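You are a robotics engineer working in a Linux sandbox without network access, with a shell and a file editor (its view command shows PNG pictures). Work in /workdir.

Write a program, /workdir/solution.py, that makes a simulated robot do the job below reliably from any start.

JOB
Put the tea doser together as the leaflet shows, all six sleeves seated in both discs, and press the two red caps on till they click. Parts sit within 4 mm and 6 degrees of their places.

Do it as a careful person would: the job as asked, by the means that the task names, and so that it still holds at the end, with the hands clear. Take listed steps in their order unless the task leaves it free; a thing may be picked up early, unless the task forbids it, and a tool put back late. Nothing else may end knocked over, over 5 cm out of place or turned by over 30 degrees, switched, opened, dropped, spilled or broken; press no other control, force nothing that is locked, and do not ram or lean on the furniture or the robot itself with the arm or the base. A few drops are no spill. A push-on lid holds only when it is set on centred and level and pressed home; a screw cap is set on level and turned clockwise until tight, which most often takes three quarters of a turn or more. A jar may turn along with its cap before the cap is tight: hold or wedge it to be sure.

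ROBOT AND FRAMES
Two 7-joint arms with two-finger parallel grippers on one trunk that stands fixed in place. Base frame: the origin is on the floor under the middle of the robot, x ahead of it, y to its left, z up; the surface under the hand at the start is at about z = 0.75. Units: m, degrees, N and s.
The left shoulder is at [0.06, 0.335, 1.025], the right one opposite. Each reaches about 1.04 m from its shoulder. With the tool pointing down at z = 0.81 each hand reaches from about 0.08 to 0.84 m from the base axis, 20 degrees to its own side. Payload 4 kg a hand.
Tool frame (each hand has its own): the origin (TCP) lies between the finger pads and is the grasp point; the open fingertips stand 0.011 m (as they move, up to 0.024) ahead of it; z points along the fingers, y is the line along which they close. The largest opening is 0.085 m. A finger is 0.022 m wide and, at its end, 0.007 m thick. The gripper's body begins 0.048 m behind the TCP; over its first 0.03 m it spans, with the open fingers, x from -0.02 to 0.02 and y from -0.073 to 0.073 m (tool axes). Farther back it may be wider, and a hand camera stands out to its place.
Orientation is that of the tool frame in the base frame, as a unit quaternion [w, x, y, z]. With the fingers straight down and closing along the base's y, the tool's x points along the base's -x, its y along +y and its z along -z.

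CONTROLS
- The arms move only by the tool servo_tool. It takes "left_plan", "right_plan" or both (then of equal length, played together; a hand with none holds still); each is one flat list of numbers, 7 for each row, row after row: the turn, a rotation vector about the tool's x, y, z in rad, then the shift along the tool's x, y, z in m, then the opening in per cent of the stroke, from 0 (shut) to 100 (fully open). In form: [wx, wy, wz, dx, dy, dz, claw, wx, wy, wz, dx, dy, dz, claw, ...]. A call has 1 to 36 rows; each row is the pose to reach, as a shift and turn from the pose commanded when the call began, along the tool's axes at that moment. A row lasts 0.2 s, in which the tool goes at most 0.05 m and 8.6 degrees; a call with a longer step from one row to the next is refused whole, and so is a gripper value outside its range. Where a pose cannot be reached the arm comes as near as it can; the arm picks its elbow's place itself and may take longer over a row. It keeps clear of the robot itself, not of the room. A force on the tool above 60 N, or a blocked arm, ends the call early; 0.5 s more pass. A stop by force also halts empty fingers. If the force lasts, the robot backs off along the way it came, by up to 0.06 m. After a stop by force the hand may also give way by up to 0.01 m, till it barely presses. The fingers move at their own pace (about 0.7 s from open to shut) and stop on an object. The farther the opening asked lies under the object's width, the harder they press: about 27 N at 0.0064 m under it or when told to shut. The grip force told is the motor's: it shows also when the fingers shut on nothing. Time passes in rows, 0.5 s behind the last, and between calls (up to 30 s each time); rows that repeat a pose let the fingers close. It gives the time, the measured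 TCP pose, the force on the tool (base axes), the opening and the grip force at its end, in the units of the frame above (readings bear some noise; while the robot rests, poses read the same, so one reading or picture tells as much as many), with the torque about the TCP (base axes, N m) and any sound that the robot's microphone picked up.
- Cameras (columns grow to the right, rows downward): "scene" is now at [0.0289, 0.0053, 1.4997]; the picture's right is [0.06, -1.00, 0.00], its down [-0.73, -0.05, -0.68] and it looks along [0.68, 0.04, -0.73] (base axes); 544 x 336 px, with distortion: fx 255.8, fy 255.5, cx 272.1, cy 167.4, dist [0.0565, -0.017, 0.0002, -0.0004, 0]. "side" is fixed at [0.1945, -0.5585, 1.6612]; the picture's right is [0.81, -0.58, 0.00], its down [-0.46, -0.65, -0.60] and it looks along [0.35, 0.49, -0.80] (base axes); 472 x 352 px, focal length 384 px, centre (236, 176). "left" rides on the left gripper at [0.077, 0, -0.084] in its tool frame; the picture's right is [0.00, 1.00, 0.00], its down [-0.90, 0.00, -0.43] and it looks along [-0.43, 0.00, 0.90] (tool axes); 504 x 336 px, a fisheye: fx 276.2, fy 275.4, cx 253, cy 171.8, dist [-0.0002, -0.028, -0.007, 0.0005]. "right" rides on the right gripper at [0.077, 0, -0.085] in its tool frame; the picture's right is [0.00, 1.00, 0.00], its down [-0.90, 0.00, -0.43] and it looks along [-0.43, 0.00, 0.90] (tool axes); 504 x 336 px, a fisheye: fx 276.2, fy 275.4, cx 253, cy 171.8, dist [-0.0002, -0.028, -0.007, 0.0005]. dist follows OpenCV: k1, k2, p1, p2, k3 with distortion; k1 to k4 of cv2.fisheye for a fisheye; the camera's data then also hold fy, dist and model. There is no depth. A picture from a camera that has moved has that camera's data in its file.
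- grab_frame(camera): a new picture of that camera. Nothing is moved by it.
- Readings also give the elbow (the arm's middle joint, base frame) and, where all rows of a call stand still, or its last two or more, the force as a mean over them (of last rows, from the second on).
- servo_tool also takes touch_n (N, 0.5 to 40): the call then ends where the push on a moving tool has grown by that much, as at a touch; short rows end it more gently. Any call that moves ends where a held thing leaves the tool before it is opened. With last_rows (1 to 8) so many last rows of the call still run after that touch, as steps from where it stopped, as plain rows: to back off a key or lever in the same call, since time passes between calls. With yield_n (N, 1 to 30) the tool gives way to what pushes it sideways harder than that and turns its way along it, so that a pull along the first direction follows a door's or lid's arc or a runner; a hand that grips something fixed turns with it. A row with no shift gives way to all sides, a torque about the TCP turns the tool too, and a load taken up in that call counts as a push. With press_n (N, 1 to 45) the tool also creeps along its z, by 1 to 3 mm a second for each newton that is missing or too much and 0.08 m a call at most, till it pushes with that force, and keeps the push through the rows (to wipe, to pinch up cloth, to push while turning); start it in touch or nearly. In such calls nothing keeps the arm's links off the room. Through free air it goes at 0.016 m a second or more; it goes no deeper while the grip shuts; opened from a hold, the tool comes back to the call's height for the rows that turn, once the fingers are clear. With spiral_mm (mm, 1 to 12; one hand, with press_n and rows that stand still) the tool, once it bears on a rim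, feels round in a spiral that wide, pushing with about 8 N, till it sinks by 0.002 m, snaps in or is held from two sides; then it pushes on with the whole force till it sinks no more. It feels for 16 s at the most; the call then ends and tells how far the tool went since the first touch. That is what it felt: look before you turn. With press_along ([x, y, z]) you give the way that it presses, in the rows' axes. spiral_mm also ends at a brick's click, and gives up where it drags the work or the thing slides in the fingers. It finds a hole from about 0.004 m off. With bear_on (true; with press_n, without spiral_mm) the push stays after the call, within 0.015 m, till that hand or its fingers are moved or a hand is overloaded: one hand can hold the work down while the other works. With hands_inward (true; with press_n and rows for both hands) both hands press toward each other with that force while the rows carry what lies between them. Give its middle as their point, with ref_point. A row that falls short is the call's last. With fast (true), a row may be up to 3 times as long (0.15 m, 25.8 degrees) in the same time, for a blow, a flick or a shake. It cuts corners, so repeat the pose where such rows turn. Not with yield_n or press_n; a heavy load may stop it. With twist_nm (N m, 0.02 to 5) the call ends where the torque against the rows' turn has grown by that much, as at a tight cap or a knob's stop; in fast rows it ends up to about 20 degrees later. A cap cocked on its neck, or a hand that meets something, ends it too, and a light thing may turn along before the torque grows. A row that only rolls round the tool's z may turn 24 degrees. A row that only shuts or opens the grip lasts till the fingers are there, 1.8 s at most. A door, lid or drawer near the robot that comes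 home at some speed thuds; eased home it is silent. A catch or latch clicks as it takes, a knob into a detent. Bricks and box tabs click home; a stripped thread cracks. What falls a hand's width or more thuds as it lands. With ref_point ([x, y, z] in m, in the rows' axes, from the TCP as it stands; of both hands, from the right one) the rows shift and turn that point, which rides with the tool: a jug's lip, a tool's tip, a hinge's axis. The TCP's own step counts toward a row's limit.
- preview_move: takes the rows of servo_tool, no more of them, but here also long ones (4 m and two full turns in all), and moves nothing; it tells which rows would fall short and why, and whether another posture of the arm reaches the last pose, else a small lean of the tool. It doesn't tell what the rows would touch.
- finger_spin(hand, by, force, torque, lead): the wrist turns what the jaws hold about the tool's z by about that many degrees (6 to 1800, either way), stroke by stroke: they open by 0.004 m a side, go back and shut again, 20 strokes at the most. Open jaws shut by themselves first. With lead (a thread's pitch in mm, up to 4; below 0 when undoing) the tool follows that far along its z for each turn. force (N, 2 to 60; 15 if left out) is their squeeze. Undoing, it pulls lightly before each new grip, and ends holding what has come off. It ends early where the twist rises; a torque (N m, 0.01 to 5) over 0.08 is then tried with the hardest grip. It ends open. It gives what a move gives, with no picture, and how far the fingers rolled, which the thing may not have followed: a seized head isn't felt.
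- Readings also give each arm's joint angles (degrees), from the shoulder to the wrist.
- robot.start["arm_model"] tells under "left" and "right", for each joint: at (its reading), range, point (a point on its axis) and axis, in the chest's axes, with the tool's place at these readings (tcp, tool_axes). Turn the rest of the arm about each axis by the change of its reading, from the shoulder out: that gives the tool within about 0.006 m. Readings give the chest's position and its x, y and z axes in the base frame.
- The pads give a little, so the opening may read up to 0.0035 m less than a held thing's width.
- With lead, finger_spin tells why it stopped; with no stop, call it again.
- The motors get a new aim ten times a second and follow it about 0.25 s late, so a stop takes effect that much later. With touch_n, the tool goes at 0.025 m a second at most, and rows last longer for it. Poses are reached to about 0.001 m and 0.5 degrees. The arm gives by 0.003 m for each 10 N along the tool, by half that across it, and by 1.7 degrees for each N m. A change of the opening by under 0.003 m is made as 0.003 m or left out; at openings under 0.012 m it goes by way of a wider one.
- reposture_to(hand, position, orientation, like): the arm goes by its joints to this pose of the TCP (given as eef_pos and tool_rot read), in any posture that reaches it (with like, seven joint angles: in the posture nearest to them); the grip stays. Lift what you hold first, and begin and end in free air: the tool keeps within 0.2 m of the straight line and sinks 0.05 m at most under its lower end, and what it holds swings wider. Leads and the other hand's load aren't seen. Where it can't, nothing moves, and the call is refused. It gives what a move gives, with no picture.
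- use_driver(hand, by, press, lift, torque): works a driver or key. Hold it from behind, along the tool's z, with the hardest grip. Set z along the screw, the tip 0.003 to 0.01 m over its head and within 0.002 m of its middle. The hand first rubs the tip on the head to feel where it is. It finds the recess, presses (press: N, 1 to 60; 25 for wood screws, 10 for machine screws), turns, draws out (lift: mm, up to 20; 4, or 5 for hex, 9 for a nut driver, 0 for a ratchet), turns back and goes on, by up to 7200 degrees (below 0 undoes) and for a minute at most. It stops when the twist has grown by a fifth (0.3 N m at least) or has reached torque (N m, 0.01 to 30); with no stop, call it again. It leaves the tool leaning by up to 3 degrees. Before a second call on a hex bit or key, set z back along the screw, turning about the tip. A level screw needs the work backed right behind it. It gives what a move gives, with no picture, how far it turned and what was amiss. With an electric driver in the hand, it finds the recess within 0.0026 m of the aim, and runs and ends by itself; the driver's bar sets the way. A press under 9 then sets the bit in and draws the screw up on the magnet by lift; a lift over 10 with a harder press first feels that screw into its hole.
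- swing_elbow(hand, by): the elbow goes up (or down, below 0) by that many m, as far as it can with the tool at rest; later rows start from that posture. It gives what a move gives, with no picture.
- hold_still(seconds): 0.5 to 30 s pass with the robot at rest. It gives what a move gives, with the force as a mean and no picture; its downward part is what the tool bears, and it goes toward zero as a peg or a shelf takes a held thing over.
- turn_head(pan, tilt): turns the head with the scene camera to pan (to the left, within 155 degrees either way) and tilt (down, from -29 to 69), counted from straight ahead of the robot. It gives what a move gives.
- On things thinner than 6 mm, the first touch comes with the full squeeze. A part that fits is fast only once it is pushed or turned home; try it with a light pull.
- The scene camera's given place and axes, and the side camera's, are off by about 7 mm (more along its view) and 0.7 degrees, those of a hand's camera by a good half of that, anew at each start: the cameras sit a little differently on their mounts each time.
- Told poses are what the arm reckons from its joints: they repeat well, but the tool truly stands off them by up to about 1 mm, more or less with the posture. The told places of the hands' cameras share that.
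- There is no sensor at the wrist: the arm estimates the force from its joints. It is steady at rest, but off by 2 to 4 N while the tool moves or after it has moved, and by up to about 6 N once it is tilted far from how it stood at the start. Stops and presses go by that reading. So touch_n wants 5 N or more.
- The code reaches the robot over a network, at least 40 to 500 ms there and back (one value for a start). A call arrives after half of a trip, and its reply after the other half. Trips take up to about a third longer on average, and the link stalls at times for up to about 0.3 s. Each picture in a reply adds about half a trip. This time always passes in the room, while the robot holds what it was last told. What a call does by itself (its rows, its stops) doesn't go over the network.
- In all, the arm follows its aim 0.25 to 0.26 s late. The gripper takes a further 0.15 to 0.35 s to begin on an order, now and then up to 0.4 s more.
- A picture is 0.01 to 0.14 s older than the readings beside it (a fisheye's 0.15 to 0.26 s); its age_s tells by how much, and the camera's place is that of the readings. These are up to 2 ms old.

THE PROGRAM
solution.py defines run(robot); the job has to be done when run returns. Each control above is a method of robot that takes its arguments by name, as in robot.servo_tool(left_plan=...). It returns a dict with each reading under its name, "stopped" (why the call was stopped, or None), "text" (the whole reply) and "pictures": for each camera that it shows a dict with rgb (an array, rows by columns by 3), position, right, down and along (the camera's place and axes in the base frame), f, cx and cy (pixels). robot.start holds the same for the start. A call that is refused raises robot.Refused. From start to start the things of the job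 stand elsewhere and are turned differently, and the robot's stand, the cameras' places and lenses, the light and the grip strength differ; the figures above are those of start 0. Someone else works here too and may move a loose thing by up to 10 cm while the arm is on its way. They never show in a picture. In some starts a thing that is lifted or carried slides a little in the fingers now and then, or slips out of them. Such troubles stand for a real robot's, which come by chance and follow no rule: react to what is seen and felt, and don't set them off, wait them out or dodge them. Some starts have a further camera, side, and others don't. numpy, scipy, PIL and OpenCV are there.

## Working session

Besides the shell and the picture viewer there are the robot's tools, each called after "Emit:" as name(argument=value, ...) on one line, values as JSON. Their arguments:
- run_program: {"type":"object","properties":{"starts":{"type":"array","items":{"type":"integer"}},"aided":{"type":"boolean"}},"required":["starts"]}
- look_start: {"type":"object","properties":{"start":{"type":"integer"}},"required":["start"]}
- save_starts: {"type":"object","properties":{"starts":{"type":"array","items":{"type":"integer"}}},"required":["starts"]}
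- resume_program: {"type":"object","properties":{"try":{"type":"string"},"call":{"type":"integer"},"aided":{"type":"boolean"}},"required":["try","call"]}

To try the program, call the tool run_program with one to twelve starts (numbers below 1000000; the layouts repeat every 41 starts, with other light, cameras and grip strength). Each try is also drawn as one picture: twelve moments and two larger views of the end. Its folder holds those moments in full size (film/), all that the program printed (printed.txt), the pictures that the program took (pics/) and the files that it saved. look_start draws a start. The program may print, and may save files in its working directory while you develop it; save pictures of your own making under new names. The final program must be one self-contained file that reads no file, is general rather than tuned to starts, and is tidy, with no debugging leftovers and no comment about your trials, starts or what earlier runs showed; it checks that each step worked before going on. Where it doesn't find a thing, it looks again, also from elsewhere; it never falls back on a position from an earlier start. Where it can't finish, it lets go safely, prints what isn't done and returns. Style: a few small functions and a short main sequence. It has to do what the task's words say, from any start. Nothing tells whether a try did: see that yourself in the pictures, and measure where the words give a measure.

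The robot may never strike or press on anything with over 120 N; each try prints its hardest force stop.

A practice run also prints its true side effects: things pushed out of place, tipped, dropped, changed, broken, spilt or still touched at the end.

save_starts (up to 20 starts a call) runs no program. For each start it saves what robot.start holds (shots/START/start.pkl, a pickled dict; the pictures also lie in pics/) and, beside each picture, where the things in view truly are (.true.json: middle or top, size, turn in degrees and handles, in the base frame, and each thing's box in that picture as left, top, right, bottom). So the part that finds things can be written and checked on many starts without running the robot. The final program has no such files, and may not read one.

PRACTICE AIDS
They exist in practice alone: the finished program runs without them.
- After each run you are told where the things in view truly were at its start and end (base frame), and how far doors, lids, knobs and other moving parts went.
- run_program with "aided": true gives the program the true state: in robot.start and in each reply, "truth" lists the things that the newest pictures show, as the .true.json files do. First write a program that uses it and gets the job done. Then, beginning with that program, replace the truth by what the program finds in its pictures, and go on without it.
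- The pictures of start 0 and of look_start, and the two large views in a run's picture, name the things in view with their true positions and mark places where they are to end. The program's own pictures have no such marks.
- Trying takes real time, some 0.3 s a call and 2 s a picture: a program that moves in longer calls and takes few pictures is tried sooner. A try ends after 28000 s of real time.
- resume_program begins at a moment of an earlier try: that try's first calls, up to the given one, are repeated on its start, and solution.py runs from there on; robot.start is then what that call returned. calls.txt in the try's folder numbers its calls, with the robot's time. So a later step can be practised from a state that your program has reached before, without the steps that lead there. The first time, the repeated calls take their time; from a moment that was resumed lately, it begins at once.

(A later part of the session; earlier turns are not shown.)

```bash
cd /workdir && cat build.sh && wc -l src/*.py && cat src/a_model.py src/b_vision.py
```

```text
#!/bin/bash
# build.sh dev | final
cd /workdir
if [ "$1" = final ]; then cat src/[a-y]_*.py | grep -v '#DBG' > solution.py; else cat src/[a-y]_*.py src/z_dev.py > solution.py; fi
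python -m py_compile solution.py && wc -l solution.py
  199 src/a_model.py
  252 src/b_vision.py
  148 src/c_arm.py
   70 src/d_plan.py
  383 src/e_job.py
   34 src/z_dev.py
 1086 total
"""Puts the tea doser together. Lengths are in mm, angles in degrees, poses are 4x4 matrices."""
from dataclasses import dataclass, field, replace
from itertools import product

import cv2
import numpy as np
from scipy.spatial.transform import Rotation

TABLE, TRAY = 750.0, 754.0
UP = np.array([0.0, 0.0, 1.0])


# ---------------------------------------------------------------- poses

def pose(at=(0, 0, 0), turn=(0, 0, 0)):
    T = np.eye(4)
    T[:3, :3] = Rotation.from_rotvec(np.radians(turn)).as_matrix()
    T[:3, 3] = at
    return T


def spot(x, y, z, yaw=0):
    return pose((x, y, z), (0, 0, yaw))


def inv(T):
    return np.linalg.inv(T)


def apply(T, points):
    return points @ T[:3, :3].T + T[:3, 3]


def change(A, B):
    """Shift and turn that lead from pose A to pose B, in A's axes."""
    D = inv(A) @ B
    return np.r_[D[:3, 3], np.degrees(Rotation.from_matrix(D[:3, :3]).as_rotvec())]


def yaw_of(T):
    return np.degrees(np.arctan2(T[1, 0], T[0, 0]))


def lean_of(T):
    return np.degrees(np.arccos(min(T[2, 2], 1)))


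def wrap(angle, period=360):
    return (angle + period / 2) % period - period / 2


def norm(v):
    return np.linalg.norm(v, axis=-1)


# ---------------------------------------------------------------- the parts

@dataclass(eq=False)
class Kind:
    """Shape and look of a part, with its origin in the middle of its foot."""
    name: str
    drums: list                 # upright cylinders: x, y, radius, bottom, top
    rims: list                  # further circular edges: x, y, radius, height
    key: tuple                  # the circle to search for: radius, height
    colour: tuple               # its usual colour, and the distance from the axis where it shows
    boxes: list = field(default_factory=list)       # x0, x1, y0, y1, z0, z1
    period: float = 0           # the turn after which it looks the same; 0 if round
    width: float = 0            # between the pads
    grip_z: float = 0           # height of the pads' middle
    extras: list = field(default_factory=list)      # boxes that only count as obstacles
    lines: list = field(default_factory=list)       # further straight edges, by their ends
    tipped: np.ndarray = field(default_factory=pose)        # how the shape lies, if it does not stand


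def lying(kind, colour):
    """A tube on its side, with the origin under its middle and x along it."""
    _, _, radius, _, length = kind.drums[0]
    return replace(kind, rims=[], key=(radius + 1, radius), colour=(colour, 4),
                   period=180, grip_z=radius, extras=[(-radius, radius, -radius, radius, 0, z) for z in range(0, length + 1, 5)],
                   tipped=pose((-length / 2, 0, radius), (0, 90, 0)))


SIX = [(42 * np.cos(a), 42 * np.sin(a)) for a in np.radians(np.arange(0, 360, 60))]
POST_X, RING_X, HOPPER_X, CUP_Z, PIN_TOP = -84, 101, -42, 94, 187

STAND = Kind("stand",
             [(0, 0, 18, 11, 88), (0, 0, 64, 88.5, 94), (0, 0, 6, 94, 167), (0, 0, 4, 167, 186),
              (POST_X, 0, 10, 11, 121.5), (POST_X, 0, 4, 121.5, 186), (RING_X, 0, 28.4, 11, 14)],
             [(42, 0, 10, 94), (RING_X, 0, 23.6, 14)], (64, 94), ((165, 165, 167), 25),
             [(-104.5, 135.5, -60, 60, 0, 11.5)], 360, 12, 155, [(58, 76, -12, 12, 56, 76)])
BEAKER = Kind("beaker", [(0, 0, 23, 0, 48)], [(0, 0, 20, 48)], (21.5, 48), ((205, 203, 205), 21.5),
              width=46, grip_z=47)
CUP = Kind("cup disc", [(0, 0, 62, 0, 9.5), (0, 0, 12.8, 9.5, 30)],
           [(0, 0, 6.3, 30)] + [(x, y, 13.5, 9.5) for x, y in SIX], (62, 9.5), ((235, 232, 228), 58),
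           period=60, width=26, grip_z=29)
SLEEVE = Kind("sleeve", [(0, 0, 12.8, 0, 40)], [(0, 0, 10, 40)], (11.5, 40), ((125, 115, 55), 11.5),
              width=26, grip_z=39)
COVER = Kind("cover disc", [(0, 0, 62, 0, 9.5), (0, 0, 13, 9.5, 28)],
             [(0, 0, 6.3, 28)] + [(x, y, 10.1, 9.5) for x, y in SIX], (62, 9.5), ((68, 118, 187), 57),
             period=60, width=26, grip_z=29)
SPACER = Kind("spacer", [(0, 0, 10, 0, 46)], [(0, 0, 5, 46)], (10, 46), ((85, 86, 88), 7.5),
              width=20, grip_z=41)
BRIDGE = Kind("bridge", [], [(0, 0, 14, 8), (-42, 0, 4.6, 8), (42, 0, 4.6, 8)], (14, 8), ((82, 125, 105), 17.5),
              [(-56, 56, -21, 21, 0, 8)], 180, 42, 7)
CAP = Kind("cap", [(0, 0, 10, 0, 14.7)], [], (10, 14.7), ((235, 100, 97), 5), width=20, grip_z=19)
HOPPER = Kind("hopper", [(0, 0, 40.3, 78, 97.5)], [(0, 0, 37.3, 97.5)], (38.5, 97.5), ((180, 174, 155), 28),
              width=80, grip_z=90)
HOPPER_INSIDE = replace(HOPPER, drums=[], rims=[(0, 0, 40.3, 97.5), (0, 0, 37.3, 97.5), (0, 0, 10, 30), (0, 0, 10, 0)])
LID = Kind("lid", [(0, 0, 40.6, 7, 10), (0, 0, 8.8, 10, 26.5)], [], (40.6, 10), ((82, 83, 85), 30),
           width=18, grip_z=29)
FALLEN = {SLEEVE: lying(SLEEVE, (160, 125, 45)), SPACER: lying(SPACER, (60, 60, 62))}
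LARGE = (COVER, CUP, BRIDGE, LID, HOPPER, BEAKER)
FINGERTIPS = Kind("open fingertips", [], [], (), (), lines=[
    np.array(ends) * (1, side, 1) for side in (-1, 1) for ends in (
        [(11, 44.4, -26), (11, 44.4, 9)], [(11, 49.6, -26), (11, 49.6, 9)], [(11, 44.4, 9), (11, 49.6, 9)],
        [(11, 44.4, -26), (11, 49.6, -26)], [(-10.3, 42.6, -26), (-10.3, 42.6, 9)], [(-9, 42.6, 11), (9, 42.6, 11)])])


@dataclass(eq=False)
class Thing:
    kind: Kind
    pose: np.ndarray

    @property
    def body(self):
        """The frame in which its shape is given."""
        return self.pose @ self.kind.tipped


def joined(kind, riders):
    """The shape of a part together with the things that it carries, which are given in its frame."""
    for rider in riders:
        x, y, z = rider.pose[:3, 3]
        kind = replace(kind, drums=kind.drums + [np.add(drum, (x, y, 0, z, z)) for drum in rider.kind.drums],
                       boxes=kind.boxes + [np.add(box, (x, x, y, y, z, z)) for box in rider.kind.boxes])
        if rider.kind in (CUP, COVER):
            kind = replace(kind, key=np.add(rider.kind.key, (0, z)), colour=rider.kind.colour)
    return kind


def circle(x, y, radius, z):
    a = np.linspace(0, 2 * np.pi, int(20 + radius), endpoint=False)
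    out = np.c_[np.cos(a), np.sin(a), 0 * a]
    return out * radius + (x, y, z), np.cross(UP, out)


def line(a, b):
    a, b = np.array(a, float), np.array(b, float)
    n = int(3 + norm(b - a) / 6)
    return np.linspace(a, b, n + 2)[1:-1], np.tile((b - a) / norm(b - a), (n, 1))


def outline(kind, eye):
    """Points on the part's edges as seen from the eye, and the edges' directions there."""
    edges = [circle(*rim) for rim in kind.rims] + [line(*ends) for ends in kind.lines]
    for x, y, radius, bottom, top in kind.drums:
        edges += [circle(x, y, radius, bottom), circle(x, y, radius, top)]
        away = eye[:2] - (x, y)
        if norm(away) > radius and top - bottom > 12:
            for side in (-1, 1):
                a = np.arctan2(away[1], away[0]) + side * np.arccos(radius / norm(away))
                at = (x + radius * np.cos(a), y + radius * np.sin(a))
                edges.append(line((*at, bottom), (*at, top)))
    for x0, x1, y0, y1, bottom, top in kind.boxes:
        corners = [(x0, y0), (x1, y0), (x1, y1), (x0, y1)]
        edges += [line((*corners[i - 1], z), (*corners[i], z)) for i in range(4) for z in (bottom, top)]
    return np.vstack([e[0] for e in edges]), np.vstack([e[1] for e in edges])


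def hidden(drums, boxes, points, eye, grow):
    """Which points the solids, grown by so much, hide from the eye."""
    ray = eye - points + 1e-9
    result = np.zeros(len(points), bool)
    for x, y, radius, bottom, top in drums:
        span = np.sort(([bottom - grow, top + grow] - points[:, 2:]) / ray[:, 2:]).clip(0, 1)
        off = points[:, :2] - (x, y)
        nearest = (-(off * ray[:, :2]).sum(1) / (ray[:, :2] ** 2).sum(1)).clip(*span.T)
        result |= (span[:, 1] > span[:, 0]) & (norm(off + nearest[:, None] * ray[:, :2]) < radius + grow)
    for box in np.array(boxes, float):
        a, b = (box[0::2] - grow - points) / ray, (box[1::2] + grow - points) / ray
        result |= np.minimum(a, b).max(1).clip(0) < np.maximum(a, b).min(1).clip(None, 1)
    return result


def tip_ahead(opening):
    """How far the fingertips stand ahead of the TCP."""
    return np.sqrt(57.15 ** 2 - (opening / 2 - 5.45) ** 2) - 32.5


def hand_boxes(opening):
    """Fingers, links, body, wrist and cameras in the tool frame."""
    t, y = tip_ahead(opening), opening / 2
    half = [(-11, 11, y, y + 7, t - 20, t), (-11, 11, y, y + 13, t - 38, t - 20),
            (-16, 16, y, y + 31, t - 58, t - 35), (-20, 20, min(y, y / 2 + 3), y + 14, -50, t - 38),
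            (-14, 14, 0, min(74, y + 54), -95, t - 56), (-20, 20, 0, 44, -100, -48),
            (-38, 38, 0, 43, -150, -92), (-46, 46, 0, 46, -350, -140),
            (0, 80, 0, 48, -200, -150), (60, 100, 0, 20, -110, -74)]
    return np.array([box for x0, x1, y0, y1, z0, z1 in half
                     for box in ((x0, x1, y0, y1, z0, z1), (x0, x1, -y1, -y0, z0, z1))], float)


# ---------------------------------------------------------------- seeing

VERBOSE = False  #DBG
# How loosely a pose is known beforehand, as shifts and turns in its own axes.
STANDING = np.array([30, 30, 0.8, 0.25, 0.25, 10])
ROUGH = np.array([30, 30, 4, 0.7, 0.7, 10])
HELD = np.array([2, 2, 0.15, 0.3, 0.3, 2])
SLID = np.array([3, 3, 2, 2, 2, 4])
CELL = 1.5


def camera_pose(picture):
    axes = Rotation.from_matrix(np.transpose([picture[k] for k in ("right", "down", "along")]))
    return pose(1000 * np.array(picture["position"]), np.degrees(axes.as_rotvec()))


class View:
    """A hand camera's picture. `mount` is the camera's pose in the tool frame, shared by the hand's views."""

    def __init__(self, picture, mount, tool, opening):
        self.lens, self.mount, self.tool, self.opening = picture, mount, tool, opening
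        self.image = cv2.GaussianBlur(picture["rgb"].astype(np.float32), (0, 0), 0.7)

    @property
    def camera(self):
        return self.tool @ self.mount

    def project(self, points):
        p, lens = apply(inv(self.camera), points), self.lens
        radius = norm(p[..., :2]) + 1e-9
        angle = np.arctan2(radius, p[..., 2]).clip(0, 1.4)
        bent = angle * np.polyval([*lens["dist"][::-1], 1], angle ** 2)
        return p[..., :2] * (bent / radius)[..., None] * (lens["f"], lens["fy"]) + (lens["cx"], lens["cy"])

    def sample(self, pixels):
        pixels = pixels.astype(np.float32)
        return cv2.remap(self.image, pixels, None, cv2.INTER_LINEAR, borderMode=cv2.BORDER_REPLICATE)

    def shows(self, points, things=(), own=None):
        """Which points lie in the picture and are hidden neither by the hand nor by the things."""
        pixels, eye = self.project(points), self.camera[:3, 3]
        size = np.array(self.image.shape[1::-1])
        seen = (np.abs(pixels - size / 2) < size / 2 - 5).all(1) & (norm(pixels - size / 2) < 0.54 * size[0])
        if not (own and own.kind is FINGERTIPS):
            to_tool = inv(self.tool)
            seen &= ~hidden([], hand_boxes(self.opening)[:6], apply(to_tool, points), apply(to_tool, eye), 0.5)
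        for thing in things:
            to_thing = inv(thing.body)
            seen &= ~hidden(thing.kind.drums, thing.kind.boxes, apply(to_thing, points), apply(to_thing, eye),
                            -0.2 if thing is own else 1)
        return seen


class Edges:
    """The picture's edge strength across a thing's outline, and how the outline moves with the thing."""
    STEP = 0.25

    def __init__(self, view, thing, others, reach):
        points, along = outline(thing.kind, apply(inv(thing.body), view.camera[:3, 3]))
        points, along = apply(thing.body, points), along @ thing.body[:3, :3].T
        seen = view.shows(points, [thing] + [t for t in others if t is not thing], thing)
        self.points, along, self.count = points[seen], along[seen], int(seen.sum())
        if not self.count:
            return
        pixels = view.project(self.points)
        slopes = np.stack([view.project(self.points + 0.1 * e) - pixels for e in np.eye(3)], -1) / 0.1
        tangent = np.einsum("nij,nj->ni", slopes, along)
        tangent /= norm(tangent)[:, None] + 1e-9
        normal = tangent[:, ::-1] * (1, -1)
        self.pull = np.einsum("ni,nij->nj", normal, slopes)
        steps = np.arange(-reach - 0.75, reach + 0.76, self.STEP)
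        across = pixels[:, None] + steps[:, None] * normal[:, None]
        left, middle, right = (view.sample(across + k * tangent[:, None]) for k in (-1, 0, 1))
        mean = (left + middle + right) / 3
        self.steps = steps[3:-3]
        self.strength = norm(mean[:, 6:] - mean[:, :-6])
        self.askew = 0.75 * norm(right - left)[:, 3:-3]

    def rates(self, T):
        """Pixels across the edge for each mm and degree by which the frame T moves the points."""
        R = T[:3, :3]
        return np.c_[self.pull @ R, np.radians(np.cross(self.points - T[:3, 3], self.pull)) @ R]

    def support(self, offsets):
        """Mean edge evidence for each row of offsets of the outline, in pixels."""
        clean = (self.strength - self.askew).clip(0)
        index = np.rint((offsets - self.steps[0]) / self.STEP).astype(int).clip(0, len(self.steps) - 1)
        return (clean / (clean + 20))[np.arange(self.count), index].mean(-1)

    def nearest(self):
        """Offset and weight of the likeliest edge at each point."""
        s, rows = self.strength, np.arange(self.count)
        peaks = np.zeros_like(s)
        peaks[:, 1:-1] = (s - self.askew).clip(0)[:, 1:-1] * (s[:, 1:-1] >= s[:, :-2]) * (s[:, 1:-1] > s[:, 2:])
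        peaks /= peaks + 20
        i = (peaks * np.exp(-(self.steps / self.steps[-1]) ** 2)).argmax(1).clip(1, s.shape[1] - 2)
        a, b, c = s[rows, i - 1], s[rows, i], s[rows, i + 1]
        between = ((a - c) / np.minimum(a - 2 * b + c, -1e-6)).clip(-1, 1) * self.STEP / 2
        return self.steps[i] + between, peaks[rows, i]


def snap(view, thing, others, ranges):
    """Moves the thing to where its outline finds most edges, within ranges in its own axes; returns the support."""
    edges = Edges(view, thing, others, 24)
    if edges.count < 12:
        return 0
    count = 25 if np.count_nonzero(ranges) < 3 else 13
    moves = np.stack(np.meshgrid(*[np.linspace(-r, r, count if r else 1) for r in ranges]), -1).reshape(-1, 6)
    pivot = pose(UP * thing.kind.grip_z)
    support = edges.support(moves @ edges.rates(thing.pose @ pivot).T) - 0.02 * norm(moves / np.maximum(ranges, 1e-9)) ** 2
    thing.pose = thing.pose @ pivot @ pose(*moves[support.argmax()].reshape(2, 3)) @ inv(pivot)
    return support.max()


def fit(views, things, others=(), spread=STANDING, expected=None, mount=None, reaches=(4, 3, 2, 2)):
    """Fits the things' poses, and the camera mount if given, to the edges in the views.

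    Each pose is drawn toward the expected one within the spread. Returns for each thing
    the share of its visible outline that lies on an edge."""
    expected = expected or [thing.pose.copy() for thing in things]
    size, told = 6 * len(things) + 6, np.copy(mount)
    stiffness = np.r_[np.tile(spread, len(things)), [4, 4, 5, 0.4, 0.4, 0.4] if mount is not None else [1e-4] * 6] ** -2.0
    for reach in reaches:
        rates, offsets, weights, owners = [np.zeros((0, size))], [[]], [[]], [[]]
        for view in views:
            for k, thing in enumerate(things):
                edges = Edges(view, thing, [*things, *others], reach)
                if edges.count:
                    rate = np.zeros((edges.count, size))
                    rate[:, 6 * k:6 * k + 6], rate[:, -6:] = edges.rates(thing.pose), -edges.rates(view.camera)
                    for pile, values in zip((rates, offsets, weights, owners), (rate, *edges.nearest(), [k] * edges.count)):
                        pile.append(values)
        rates, offsets, weights, owners = (np.concatenate(pile) for pile in (rates, offsets, weights, owners))
        prior = np.concatenate([change(t.pose, e) for t, e in zip(things, expected)]
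                               + [np.zeros(6) if mount is None else change(mount, told)])
        step = np.zeros(size)
        for _ in range(8):
            w = weights / (1 + ((offsets - rates @ step) / (0.35 * reach)) ** 2) ** 2
            step = np.linalg.solve(rates.T @ (rates * w[:, None]) + np.diag(stiffness),
                                   rates.T @ (w * offsets) + stiffness * prior)
        for k, thing in enumerate(things):
            thing.pose = thing.pose @ pose(*step[6 * k:6 * k + 6].reshape(2, 3))
        if mount is not None:
            mount[:] = mount @ pose(*step[-6:].reshape(2, 3))
    found = (np.abs(offsets - rates @ step) < 1) & (weights > 0.25)
    return [found[owners == k].sum() / max((owners == k).sum(), 25) for k in range(len(things))]


def calibrate(views, marks):
    """Corrects the camera's mount: its turn from marks seen from several sides, its shift from the open fingers."""
    mount = views[0].mount
    fit(views, marks, mount=mount, reaches=(10, 8, 6, 4, 3, 2, 2))
    shifts = []
    for view in views:
        tips = Thing(FINGERTIPS, view.tool)
        snap(view, tips, [], (4, 4, 4, 0, 0, 0))
        fit([view], [tips], spread=np.array([9, 9, 9, 0.1, 0.1, 0.1]))
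        shifts.append((view.tool - tips.pose)[:3, 3] @ view.camera[:3, :3])
    mount[:] = mount @ pose(np.median(shifts, 0))
    say("   mount", change(np.eye(4), mount).round(3).tolist(), "fingers", np.median(shifts, 0), np.std(shifts, 0))  #DBG


def colour_match(rgb, usual):
    """1 where a colour is the usual one, falling toward 0 with the difference in hue and brightness."""
    ratio = np.log((rgb + 15) / (np.array(usual) + 15.0))
    light = ratio.mean(-1)
    return 1 / (1 + (norm(ratio - light[..., None]) / 0.22) ** 2 + (light / 0.5) ** 2)


def templates(kind):
    """The part's outline from above, with the doubled angle of its edges, for each turn that counts."""
    half = int(max(kind.key[0], kind.colour[1], 24) / CELL) + 4
    u, v = np.mgrid[-half:half + 1, -half:half + 1] * CELL
    z = u + 1j * v
    shapes = [(abs(z) - kind.key[0], 2 * np.angle(z))]
    if kind in FALLEN.values():
        shapes = []
        for turn in np.radians(np.arange(0, 180, 15)):
            w = z * np.exp(-1j * turn)
            ends, sides = abs(w.real) + kind.tipped[0, 3], abs(w.imag) - kind.key[0]
            shapes.append((np.maximum(ends, sides), 2 * turn + np.pi * (sides > ends)))
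    band = np.exp(-((abs(z) - kind.colour[1]) / 1.2) ** 2)
    rims = [np.exp(1j * angle - (off / 2) ** 2) for off, angle in shapes]
    return [rim / abs(rim).sum() for rim in rims], band / band.sum()


def place_scores(view, kind, level, grid):
    """How well each place of a level grid shows the kind's colour and each of its templates."""
    pixels = view.project(np.dstack([*grid, 0 * grid[0] + level + kind.key[1]]))
    inside = ((pixels > 0) & (pixels < view.image.shape[1::-1])).all(2)
    flat = view.sample(pixels)
    gx, gy = np.gradient(flat, axis=(0, 1))
    oriented = ((gx + 1j * gy) ** 2).sum(2) * inside
    oriented /= np.abs(oriented) + 100
    rims, band = templates(kind)
    scores = [cv2.filter2D(oriented.real, -1, rim.real) + cv2.filter2D(oriented.imag, -1, rim.imag) for rim in rims]
    return np.clip(scores, 0, 1) * colour_match(cv2.filter2D(flat, -1, band).clip(0), kind.colour[0]) * inside


def likely_places(views, kind, level):
    """Places at which a part of the kind may be on that level, best first."""
    grid = np.mgrid[300:1000:CELL, -700:700:CELL]
    score = sum(place_scores(view, kind, level, grid) for view in views).max(0) / len(views)
    peaks = np.argwhere((score == cv2.dilate(score, np.ones((15, 15)))) & (score > 0.1))
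    return sorted(((score[i, j], *grid[:, i, j]) for i, j in peaks), reverse=True)


def settle(view, thing, others, reach=5):
    """Refines the pose of a thing that stands within reach of where it is believed; returns the fit's quality."""
    snap(view, thing, others, (reach, reach, 0, 0, 0, reach / 2 if thing.kind.period else 0))
    return fit([view], [thing], others)[0]


def held_pose(view, kind, believed):
    """The pose of a held part. It is taken to have slid far in the fingers only if that fits clearly better."""
    shape, spread = (HOPPER_INSIDE, SLID) if kind is HOPPER else (kind, HELD)
    best = Thing(shape, believed)
    snap(view, best, [], (2, 2, 0, 0, 0, kind.period and 10))
    to_beat = fit([view], [best], spread=spread)[0] + (0.12 if kind in LARGE else 0.38)
    say("   firm", round(to_beat, 2), change(believed, best.pose).round(1))  #DBG
    for tip in (0, -6, 6, -12, 12):
        slid = Thing(shape, view.tool @ pose(turn=(0, tip, 0)) @ inv(view.tool) @ believed)
        for ranges in ((3, 3, 6, 0, 0, 0), (0, 0, 0, 4, 4, kind.period and 10)):
            snap(view, slid, [], ranges)
            quality = fit([view], [slid], spread=SLID, reaches=(3, 2, 2))[0]
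        if quality > to_beat:
            best, to_beat = slid, quality
            say("   SLID", tip, round(quality, 2), change(believed, slid.pose).round(1))  #DBG
    return best.pose


def overlaps(thing, others):
    """Whether the thing would stand where one of the others does."""
    return any(hidden(t.kind.drums, t.kind.boxes, apply(inv(t.body), thing.pose[None, :3, 3] - UP * 20),
                      apply(inv(t.body), thing.pose[:3, 3] + UP * 100), 3)[0] for t in others)


def find(views, kind, level, others=(), count=1):
    """Up to count things of the kind that stand on that level."""
    places = [p for p in likely_places(views, kind, level) if not overlaps(Thing(kind, spot(*p[1:], level)), others)]
    found = []
    for score, x, y in places[:count + 3]:
        view = min(views, key=lambda v: norm(v.project(np.array([x, y, level])) - (250, 140)))
        turned = [Thing(kind, spot(x, y, level, yaw)) for yaw in range(0, kind.period or 1, 10)]
        thing = max(turned, key=lambda t: snap(view, t, others, (3, 3, 0, 0, 0, 6 if kind.period else 0)))
        quality = fit(views, [thing], others, ROUGH, reaches=(6, 4, 3, 2, 2))[0]
        say("   cand", kind.name, thing.pose[:3, 3].round(), round(score, 2), round(quality, 2)) if VERBOSE else 0  #DBG
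        if quality > 0.52:
            found.append((score * quality ** 2, Thing(kind, spot(*thing.pose[:2, 3], level, yaw_of(thing.pose)))))
    return [thing for _, thing in sorted(found, key=lambda f: -f[0])[:count]]
```

```bash
cd /workdir && cat src/c_arm.py src/d_plan.py
```

```text
# ---------------------------------------------------------------- moving

STROKE = 85.3
REACH, WRIST = 722, 309.5       # from the shoulder to the wrist, and from there to the TCP
POSTURE = [-10, 17, -34, 89, 22, 55, -30]       # elbow up, wrist in the middle of its range


class Trouble(Exception):
    """Something did not go as planned."""


def attempt(action, *arguments):
    """Whether the action went through without trouble."""
    try:
        action(*arguments)
        return True
    except Trouble as trouble:
        say("TROUBLE", trouble)  #DBG
        print("Trouble:", trouble)
        return False


def aimed(at, heading, tilt):
    """A tool pose with the fingers tilted from straight down toward the heading and the camera on top."""
    return spot(*at, heading) @ pose(turn=(0, -tilt, 0)) @ pose(turn=(180, 0, 0))


def watching(point, height, heading, tilt):
    """A tool pose from which the camera looks at the point from that high above it."""
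    T = aimed(point, heading, tilt)
    axis = T[:3, :3] @ (-0.43, 0, 0.9)
    return moved(T, axis * height / axis[2] - T[:3, :3] @ (77, 0, -84))


def moved(T, shift):
    return pose(shift) @ T


def at_height(T, z):
    return moved(T, UP * (z - T[2, 3]))


@dataclass
class Load:
    """A held part."""
    kind: Kind
    home: np.ndarray        # where it was taken from
    hold: np.ndarray        # its pose in the tool frame


class Arm:
    """One arm with its gripper and camera. `aim` is the commanded pose of the tool, `tool` the measured one."""

    def __init__(self, robot, side):
        self.robot, self.side = robot, side
        self.outward = 1 if side == "left" else -1
        self.shoulder = np.array([60, 335 * self.outward, 1025])
        self.parking = aimed((470, 460 * self.outward, 1070), 0, 25)
        self.load, self.asked, self.clicked = None, STROKE, False
        self.read(robot.start)
        self.aim = self.tool
        self.mount, self.calibrated = inv(self.tool) @ camera_pose(robot.start["pictures"][side]), False

    def read(self, reply):
        w, x, y, z = reply[self.side + "_tool_rot"]
        self.tool = pose(1000 * np.array(reply[self.side + "_eef_pos"]))
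        self.tool[:3, :3] = Rotation.from_quat([x, y, z, w]).as_matrix()
        self.opening = 1000 * reply[self.side + "_opening"]
        self.force = np.array(reply[self.side + "_force"])
        self.clicked |= any(word in str(reply.get("heard")) for word in ("click", "snap"))

    def call(self, control, **arguments):
        try:
            return getattr(self.robot, control)(**arguments)
        except self.robot.Refused as refusal:
            raise Trouble(f"{control} was refused: {refusal}")

    def grips(self, kind):
        return abs(self.opening + 1 - kind.width) < 3.5

    def stretch(self, tools):
        """The distance from the shoulder to the wrist."""
        return norm(tools[..., :3, 3] - WRIST * tools[..., :3, 2] - self.shoulder)

    def within_reach(self, tool):
        """The tool pose, drawn toward the shoulder if the arm is too short for it."""
        while self.stretch(tool) > REACH + 6:
            tool = moved(tool, (self.shoulder - tool[:3, 3]) * (0.002, 0.002, 0))
        return tool

    def servo(self, poses, **options):
        """Plays one row for each pose, in as many calls as it takes; returns why it stopped, if it did."""
        for first in range(0, len(poses), 36):
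            steps = [change(self.aim, T) for T in poses[first:first + 36]]
            rows = [[*np.radians(s[3:]), *s[:3] / 1000, 100 * self.asked / STROKE] for s in steps]
            reply = self.call("servo_tool", **{self.side + "_plan": np.ravel(rows).tolist()}, **options)
            self.read(reply)
            self.aim = self.aim @ pose(*steps[-1].reshape(2, 3))
            say("      servo", self.side, len(steps), options, "at", self.tool[:3, 3].round(1), "miss", change(self.aim, self.tool).round(1), "F", self.force, "open", round(self.opening, 1), short(reply["stopped"]), extra(reply))  #DBG
            if reply["stopped"]:
                self.aim = self.tool
                return reply["stopped"]
        return None

    def go(self, *targets):
        """Moves through free air, along straight lines."""
        rows = [self.aim]
        for target in targets:
            last, way = rows[-1], change(rows[-1], target)
            n = int(np.ceil(max(norm(way[:3]) / 35, norm(way[3:]) / 7) - 0.01))
            rows += [last @ pose(*(way * k / n).reshape(2, 3)) for k in range(1, n + 1)] + [target] * (n > 0)
        stopped = self.servo([self.within_reach(row) for row in rows[1:] + rows[-1:]])
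        miss = change(self.aim, self.tool)
        self.aim = self.aim @ pose(*(miss * (0.25 if norm(miss[:3]) < 1.5 else 1)).reshape(2, 3))
        if stopped or norm(miss[:3]) > 8:
            raise Trouble(f"the {self.side} arm was held up: {stopped or 'it fell short'}")

    def travel(self, target, level):
        """Goes up to the level, across and down; a wide turn is made by way of straight ahead."""
        level = max(level, min(target[2, 3], self.aim[2, 3]))
        start, end = at_height(self.aim, max(level, self.aim[2, 3])), at_height(target, max(level, target[2, 3]))
        middle = aimed((start + end)[:3, 3] / 2, (yaw_of(start) + yaw_of(end)) / 2, 25)
        self.go(start, middle if abs(yaw_of(start) - yaw_of(end)) > 150 else start, end, target)

    def feel(self, shift, force, step):
        """Moves slowly by the shift, step mm a row; returns whether it met that force on the way."""
        n = int(norm(shift) / step) + 1
        return bool(self.servo([moved(self.aim, shift * k / n) for k in range(1, n + 1)], touch_n=force))

    def fingers(self, opening):
        self.asked = min(opening, STROKE)
        self.servo([self.aim] * 4)

    def release(self, gap):
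        self.load = None
        self.fingers(self.opening + 1 + 2 * gap)

    def unfold(self):
        x, y, z, w = Rotation.from_matrix(self.parking[:3, :3]).as_quat().tolist()
        self.read(self.call("reposture_to", hand=self.side, position=(self.parking[:3, 3] / 1000).tolist(),
                            orientation=[w, x, y, z], like=POSTURE))
        self.aim = self.tool

    def look(self):
        picture = self.call("grab_frame", camera=self.side)["pictures"][self.side]
        return View(picture, self.mount, self.tool, self.opening)


# ---------------------------------------------------------------- choosing grips

HEADINGS, TILTS = np.arange(0, 360, 5), np.arange(10, 61, 5)
ATTITUDES = np.array([[aimed((0, 0, 0), heading, tilt) for tilt in TILTS] for heading in HEADINGS])
WIDE, NARROW = 6, 3             # the gap at each finger when taking and when letting go


def grips(kind):
    """All the tool poses that hold the part, in its frame, by heading and tilt."""
    return pose(UP * kind.grip_z) @ ATTITUDES @ pose((0, 0, 12 - tip_ahead(kind.width)))


def cloud(things, lowest):
    """Points on the things' tops and on their sides drawn down to a level, since the hand comes from above."""
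    points = [np.zeros((0, 3))]
    for thing in things:
        tops = [np.vstack([circle(x, y, r, top)[0][::1 + (r < 15)] for r in np.arange(radius, 0, -12)])
                for x, y, radius, _, top in thing.kind.drums]
        tops += [np.mgrid[x0:x1 + 1:6, y0:y1 + 1:6, top:top + 1].reshape(3, -1).T
                 for x0, x1, y0, y1, _, top in thing.kind.boxes + thing.kind.extras]
        for top in tops:
            top = apply(thing.body, top)
            points += [top - UP * drop for drop in np.arange(0, min(top[:, 2].max() - lowest, 100), 6)]
    points = np.vstack(points)
    return points[np.unique(np.rint(points / 2.5), axis=0, return_index=True)[1]]


def clearance(tool, opening, points):
    """The hand's least distance from the points."""
    local = apply(inv(tool), points)
    boxes = hand_boxes(opening)[0::2]
    local[:, 1] = np.abs(local[:, 1])
    gaps = np.maximum(boxes[:, 0::2] - local[:, None], local[:, None] - boxes[:, 1::2])
    return norm(gaps.clip(0)).min(initial=99)


def reach_costs(arm, tools, hover, reach=REACH):
    """How hard each tool pose is for the arm, also at the hover height above it; infinite where it is out of reach."""
    raised = tools.copy()
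    raised[..., 2, 3] = hover
    far, near = np.maximum(arm.stretch(tools), arm.stretch(raised)), arm.stretch(tools)
    outward = tools[..., :2, 3] - arm.shoulder[:2]
    aside = np.abs(wrap(np.degrees(np.arctan2(tools[..., 1, 0], tools[..., 0, 0])
                                   - np.arctan2(outward[..., 1], outward[..., 0]))))
    cost = ((far - 640).clip(0) / 70) ** 2 + ((400 - near).clip(0) / 50) ** 2 + (aside / 80) ** 2
    return np.where((far > reach) | (near < 300) | (aside > 115), np.inf, cost)


def room_costs(kind, place, things, gap):
    """How tight each grip on the part at this place is, with the fingers so far off it; infinite where they touch."""
    tools = place @ grips(kind)
    points = cloud(things, place[2, 3] + kind.grip_z - 20)
    points = points[norm(points - tools[0, 0, :3, 3]) < 220]
    opening = min(kind.width + 2 * gap, STROKE)
    room = np.array([[clearance(tool, opening, points) for tool in row] for row in tools])
    usable = (room > 1.8) & ((HEADINGS[:, None] % 180 == 0) | (kind is not BRIDGE))
    return np.where(usable, 8 / room.clip(1, 12), np.inf) + ((TILTS - 25) / 30) ** 2


def choose(kind, here, there):
    """The cheapest pair of grips, at the part's two places, that differ only by a turn that leaves it alike; or None."""
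    steps = (kind.period or 5) // 5
    here, there = (costs.reshape(-1, steps, len(TILTS)) for costs in (here, there))
    total = here.min(0) + there.min(0)
    if np.isinf(total.min()):
        return None
    heading, tilt = np.unravel_index(total.argmin(), total.shape)
    return [grips(kind)[costs[:, heading, tilt].argmin() * steps + heading, tilt] for costs in (here, there)]
```

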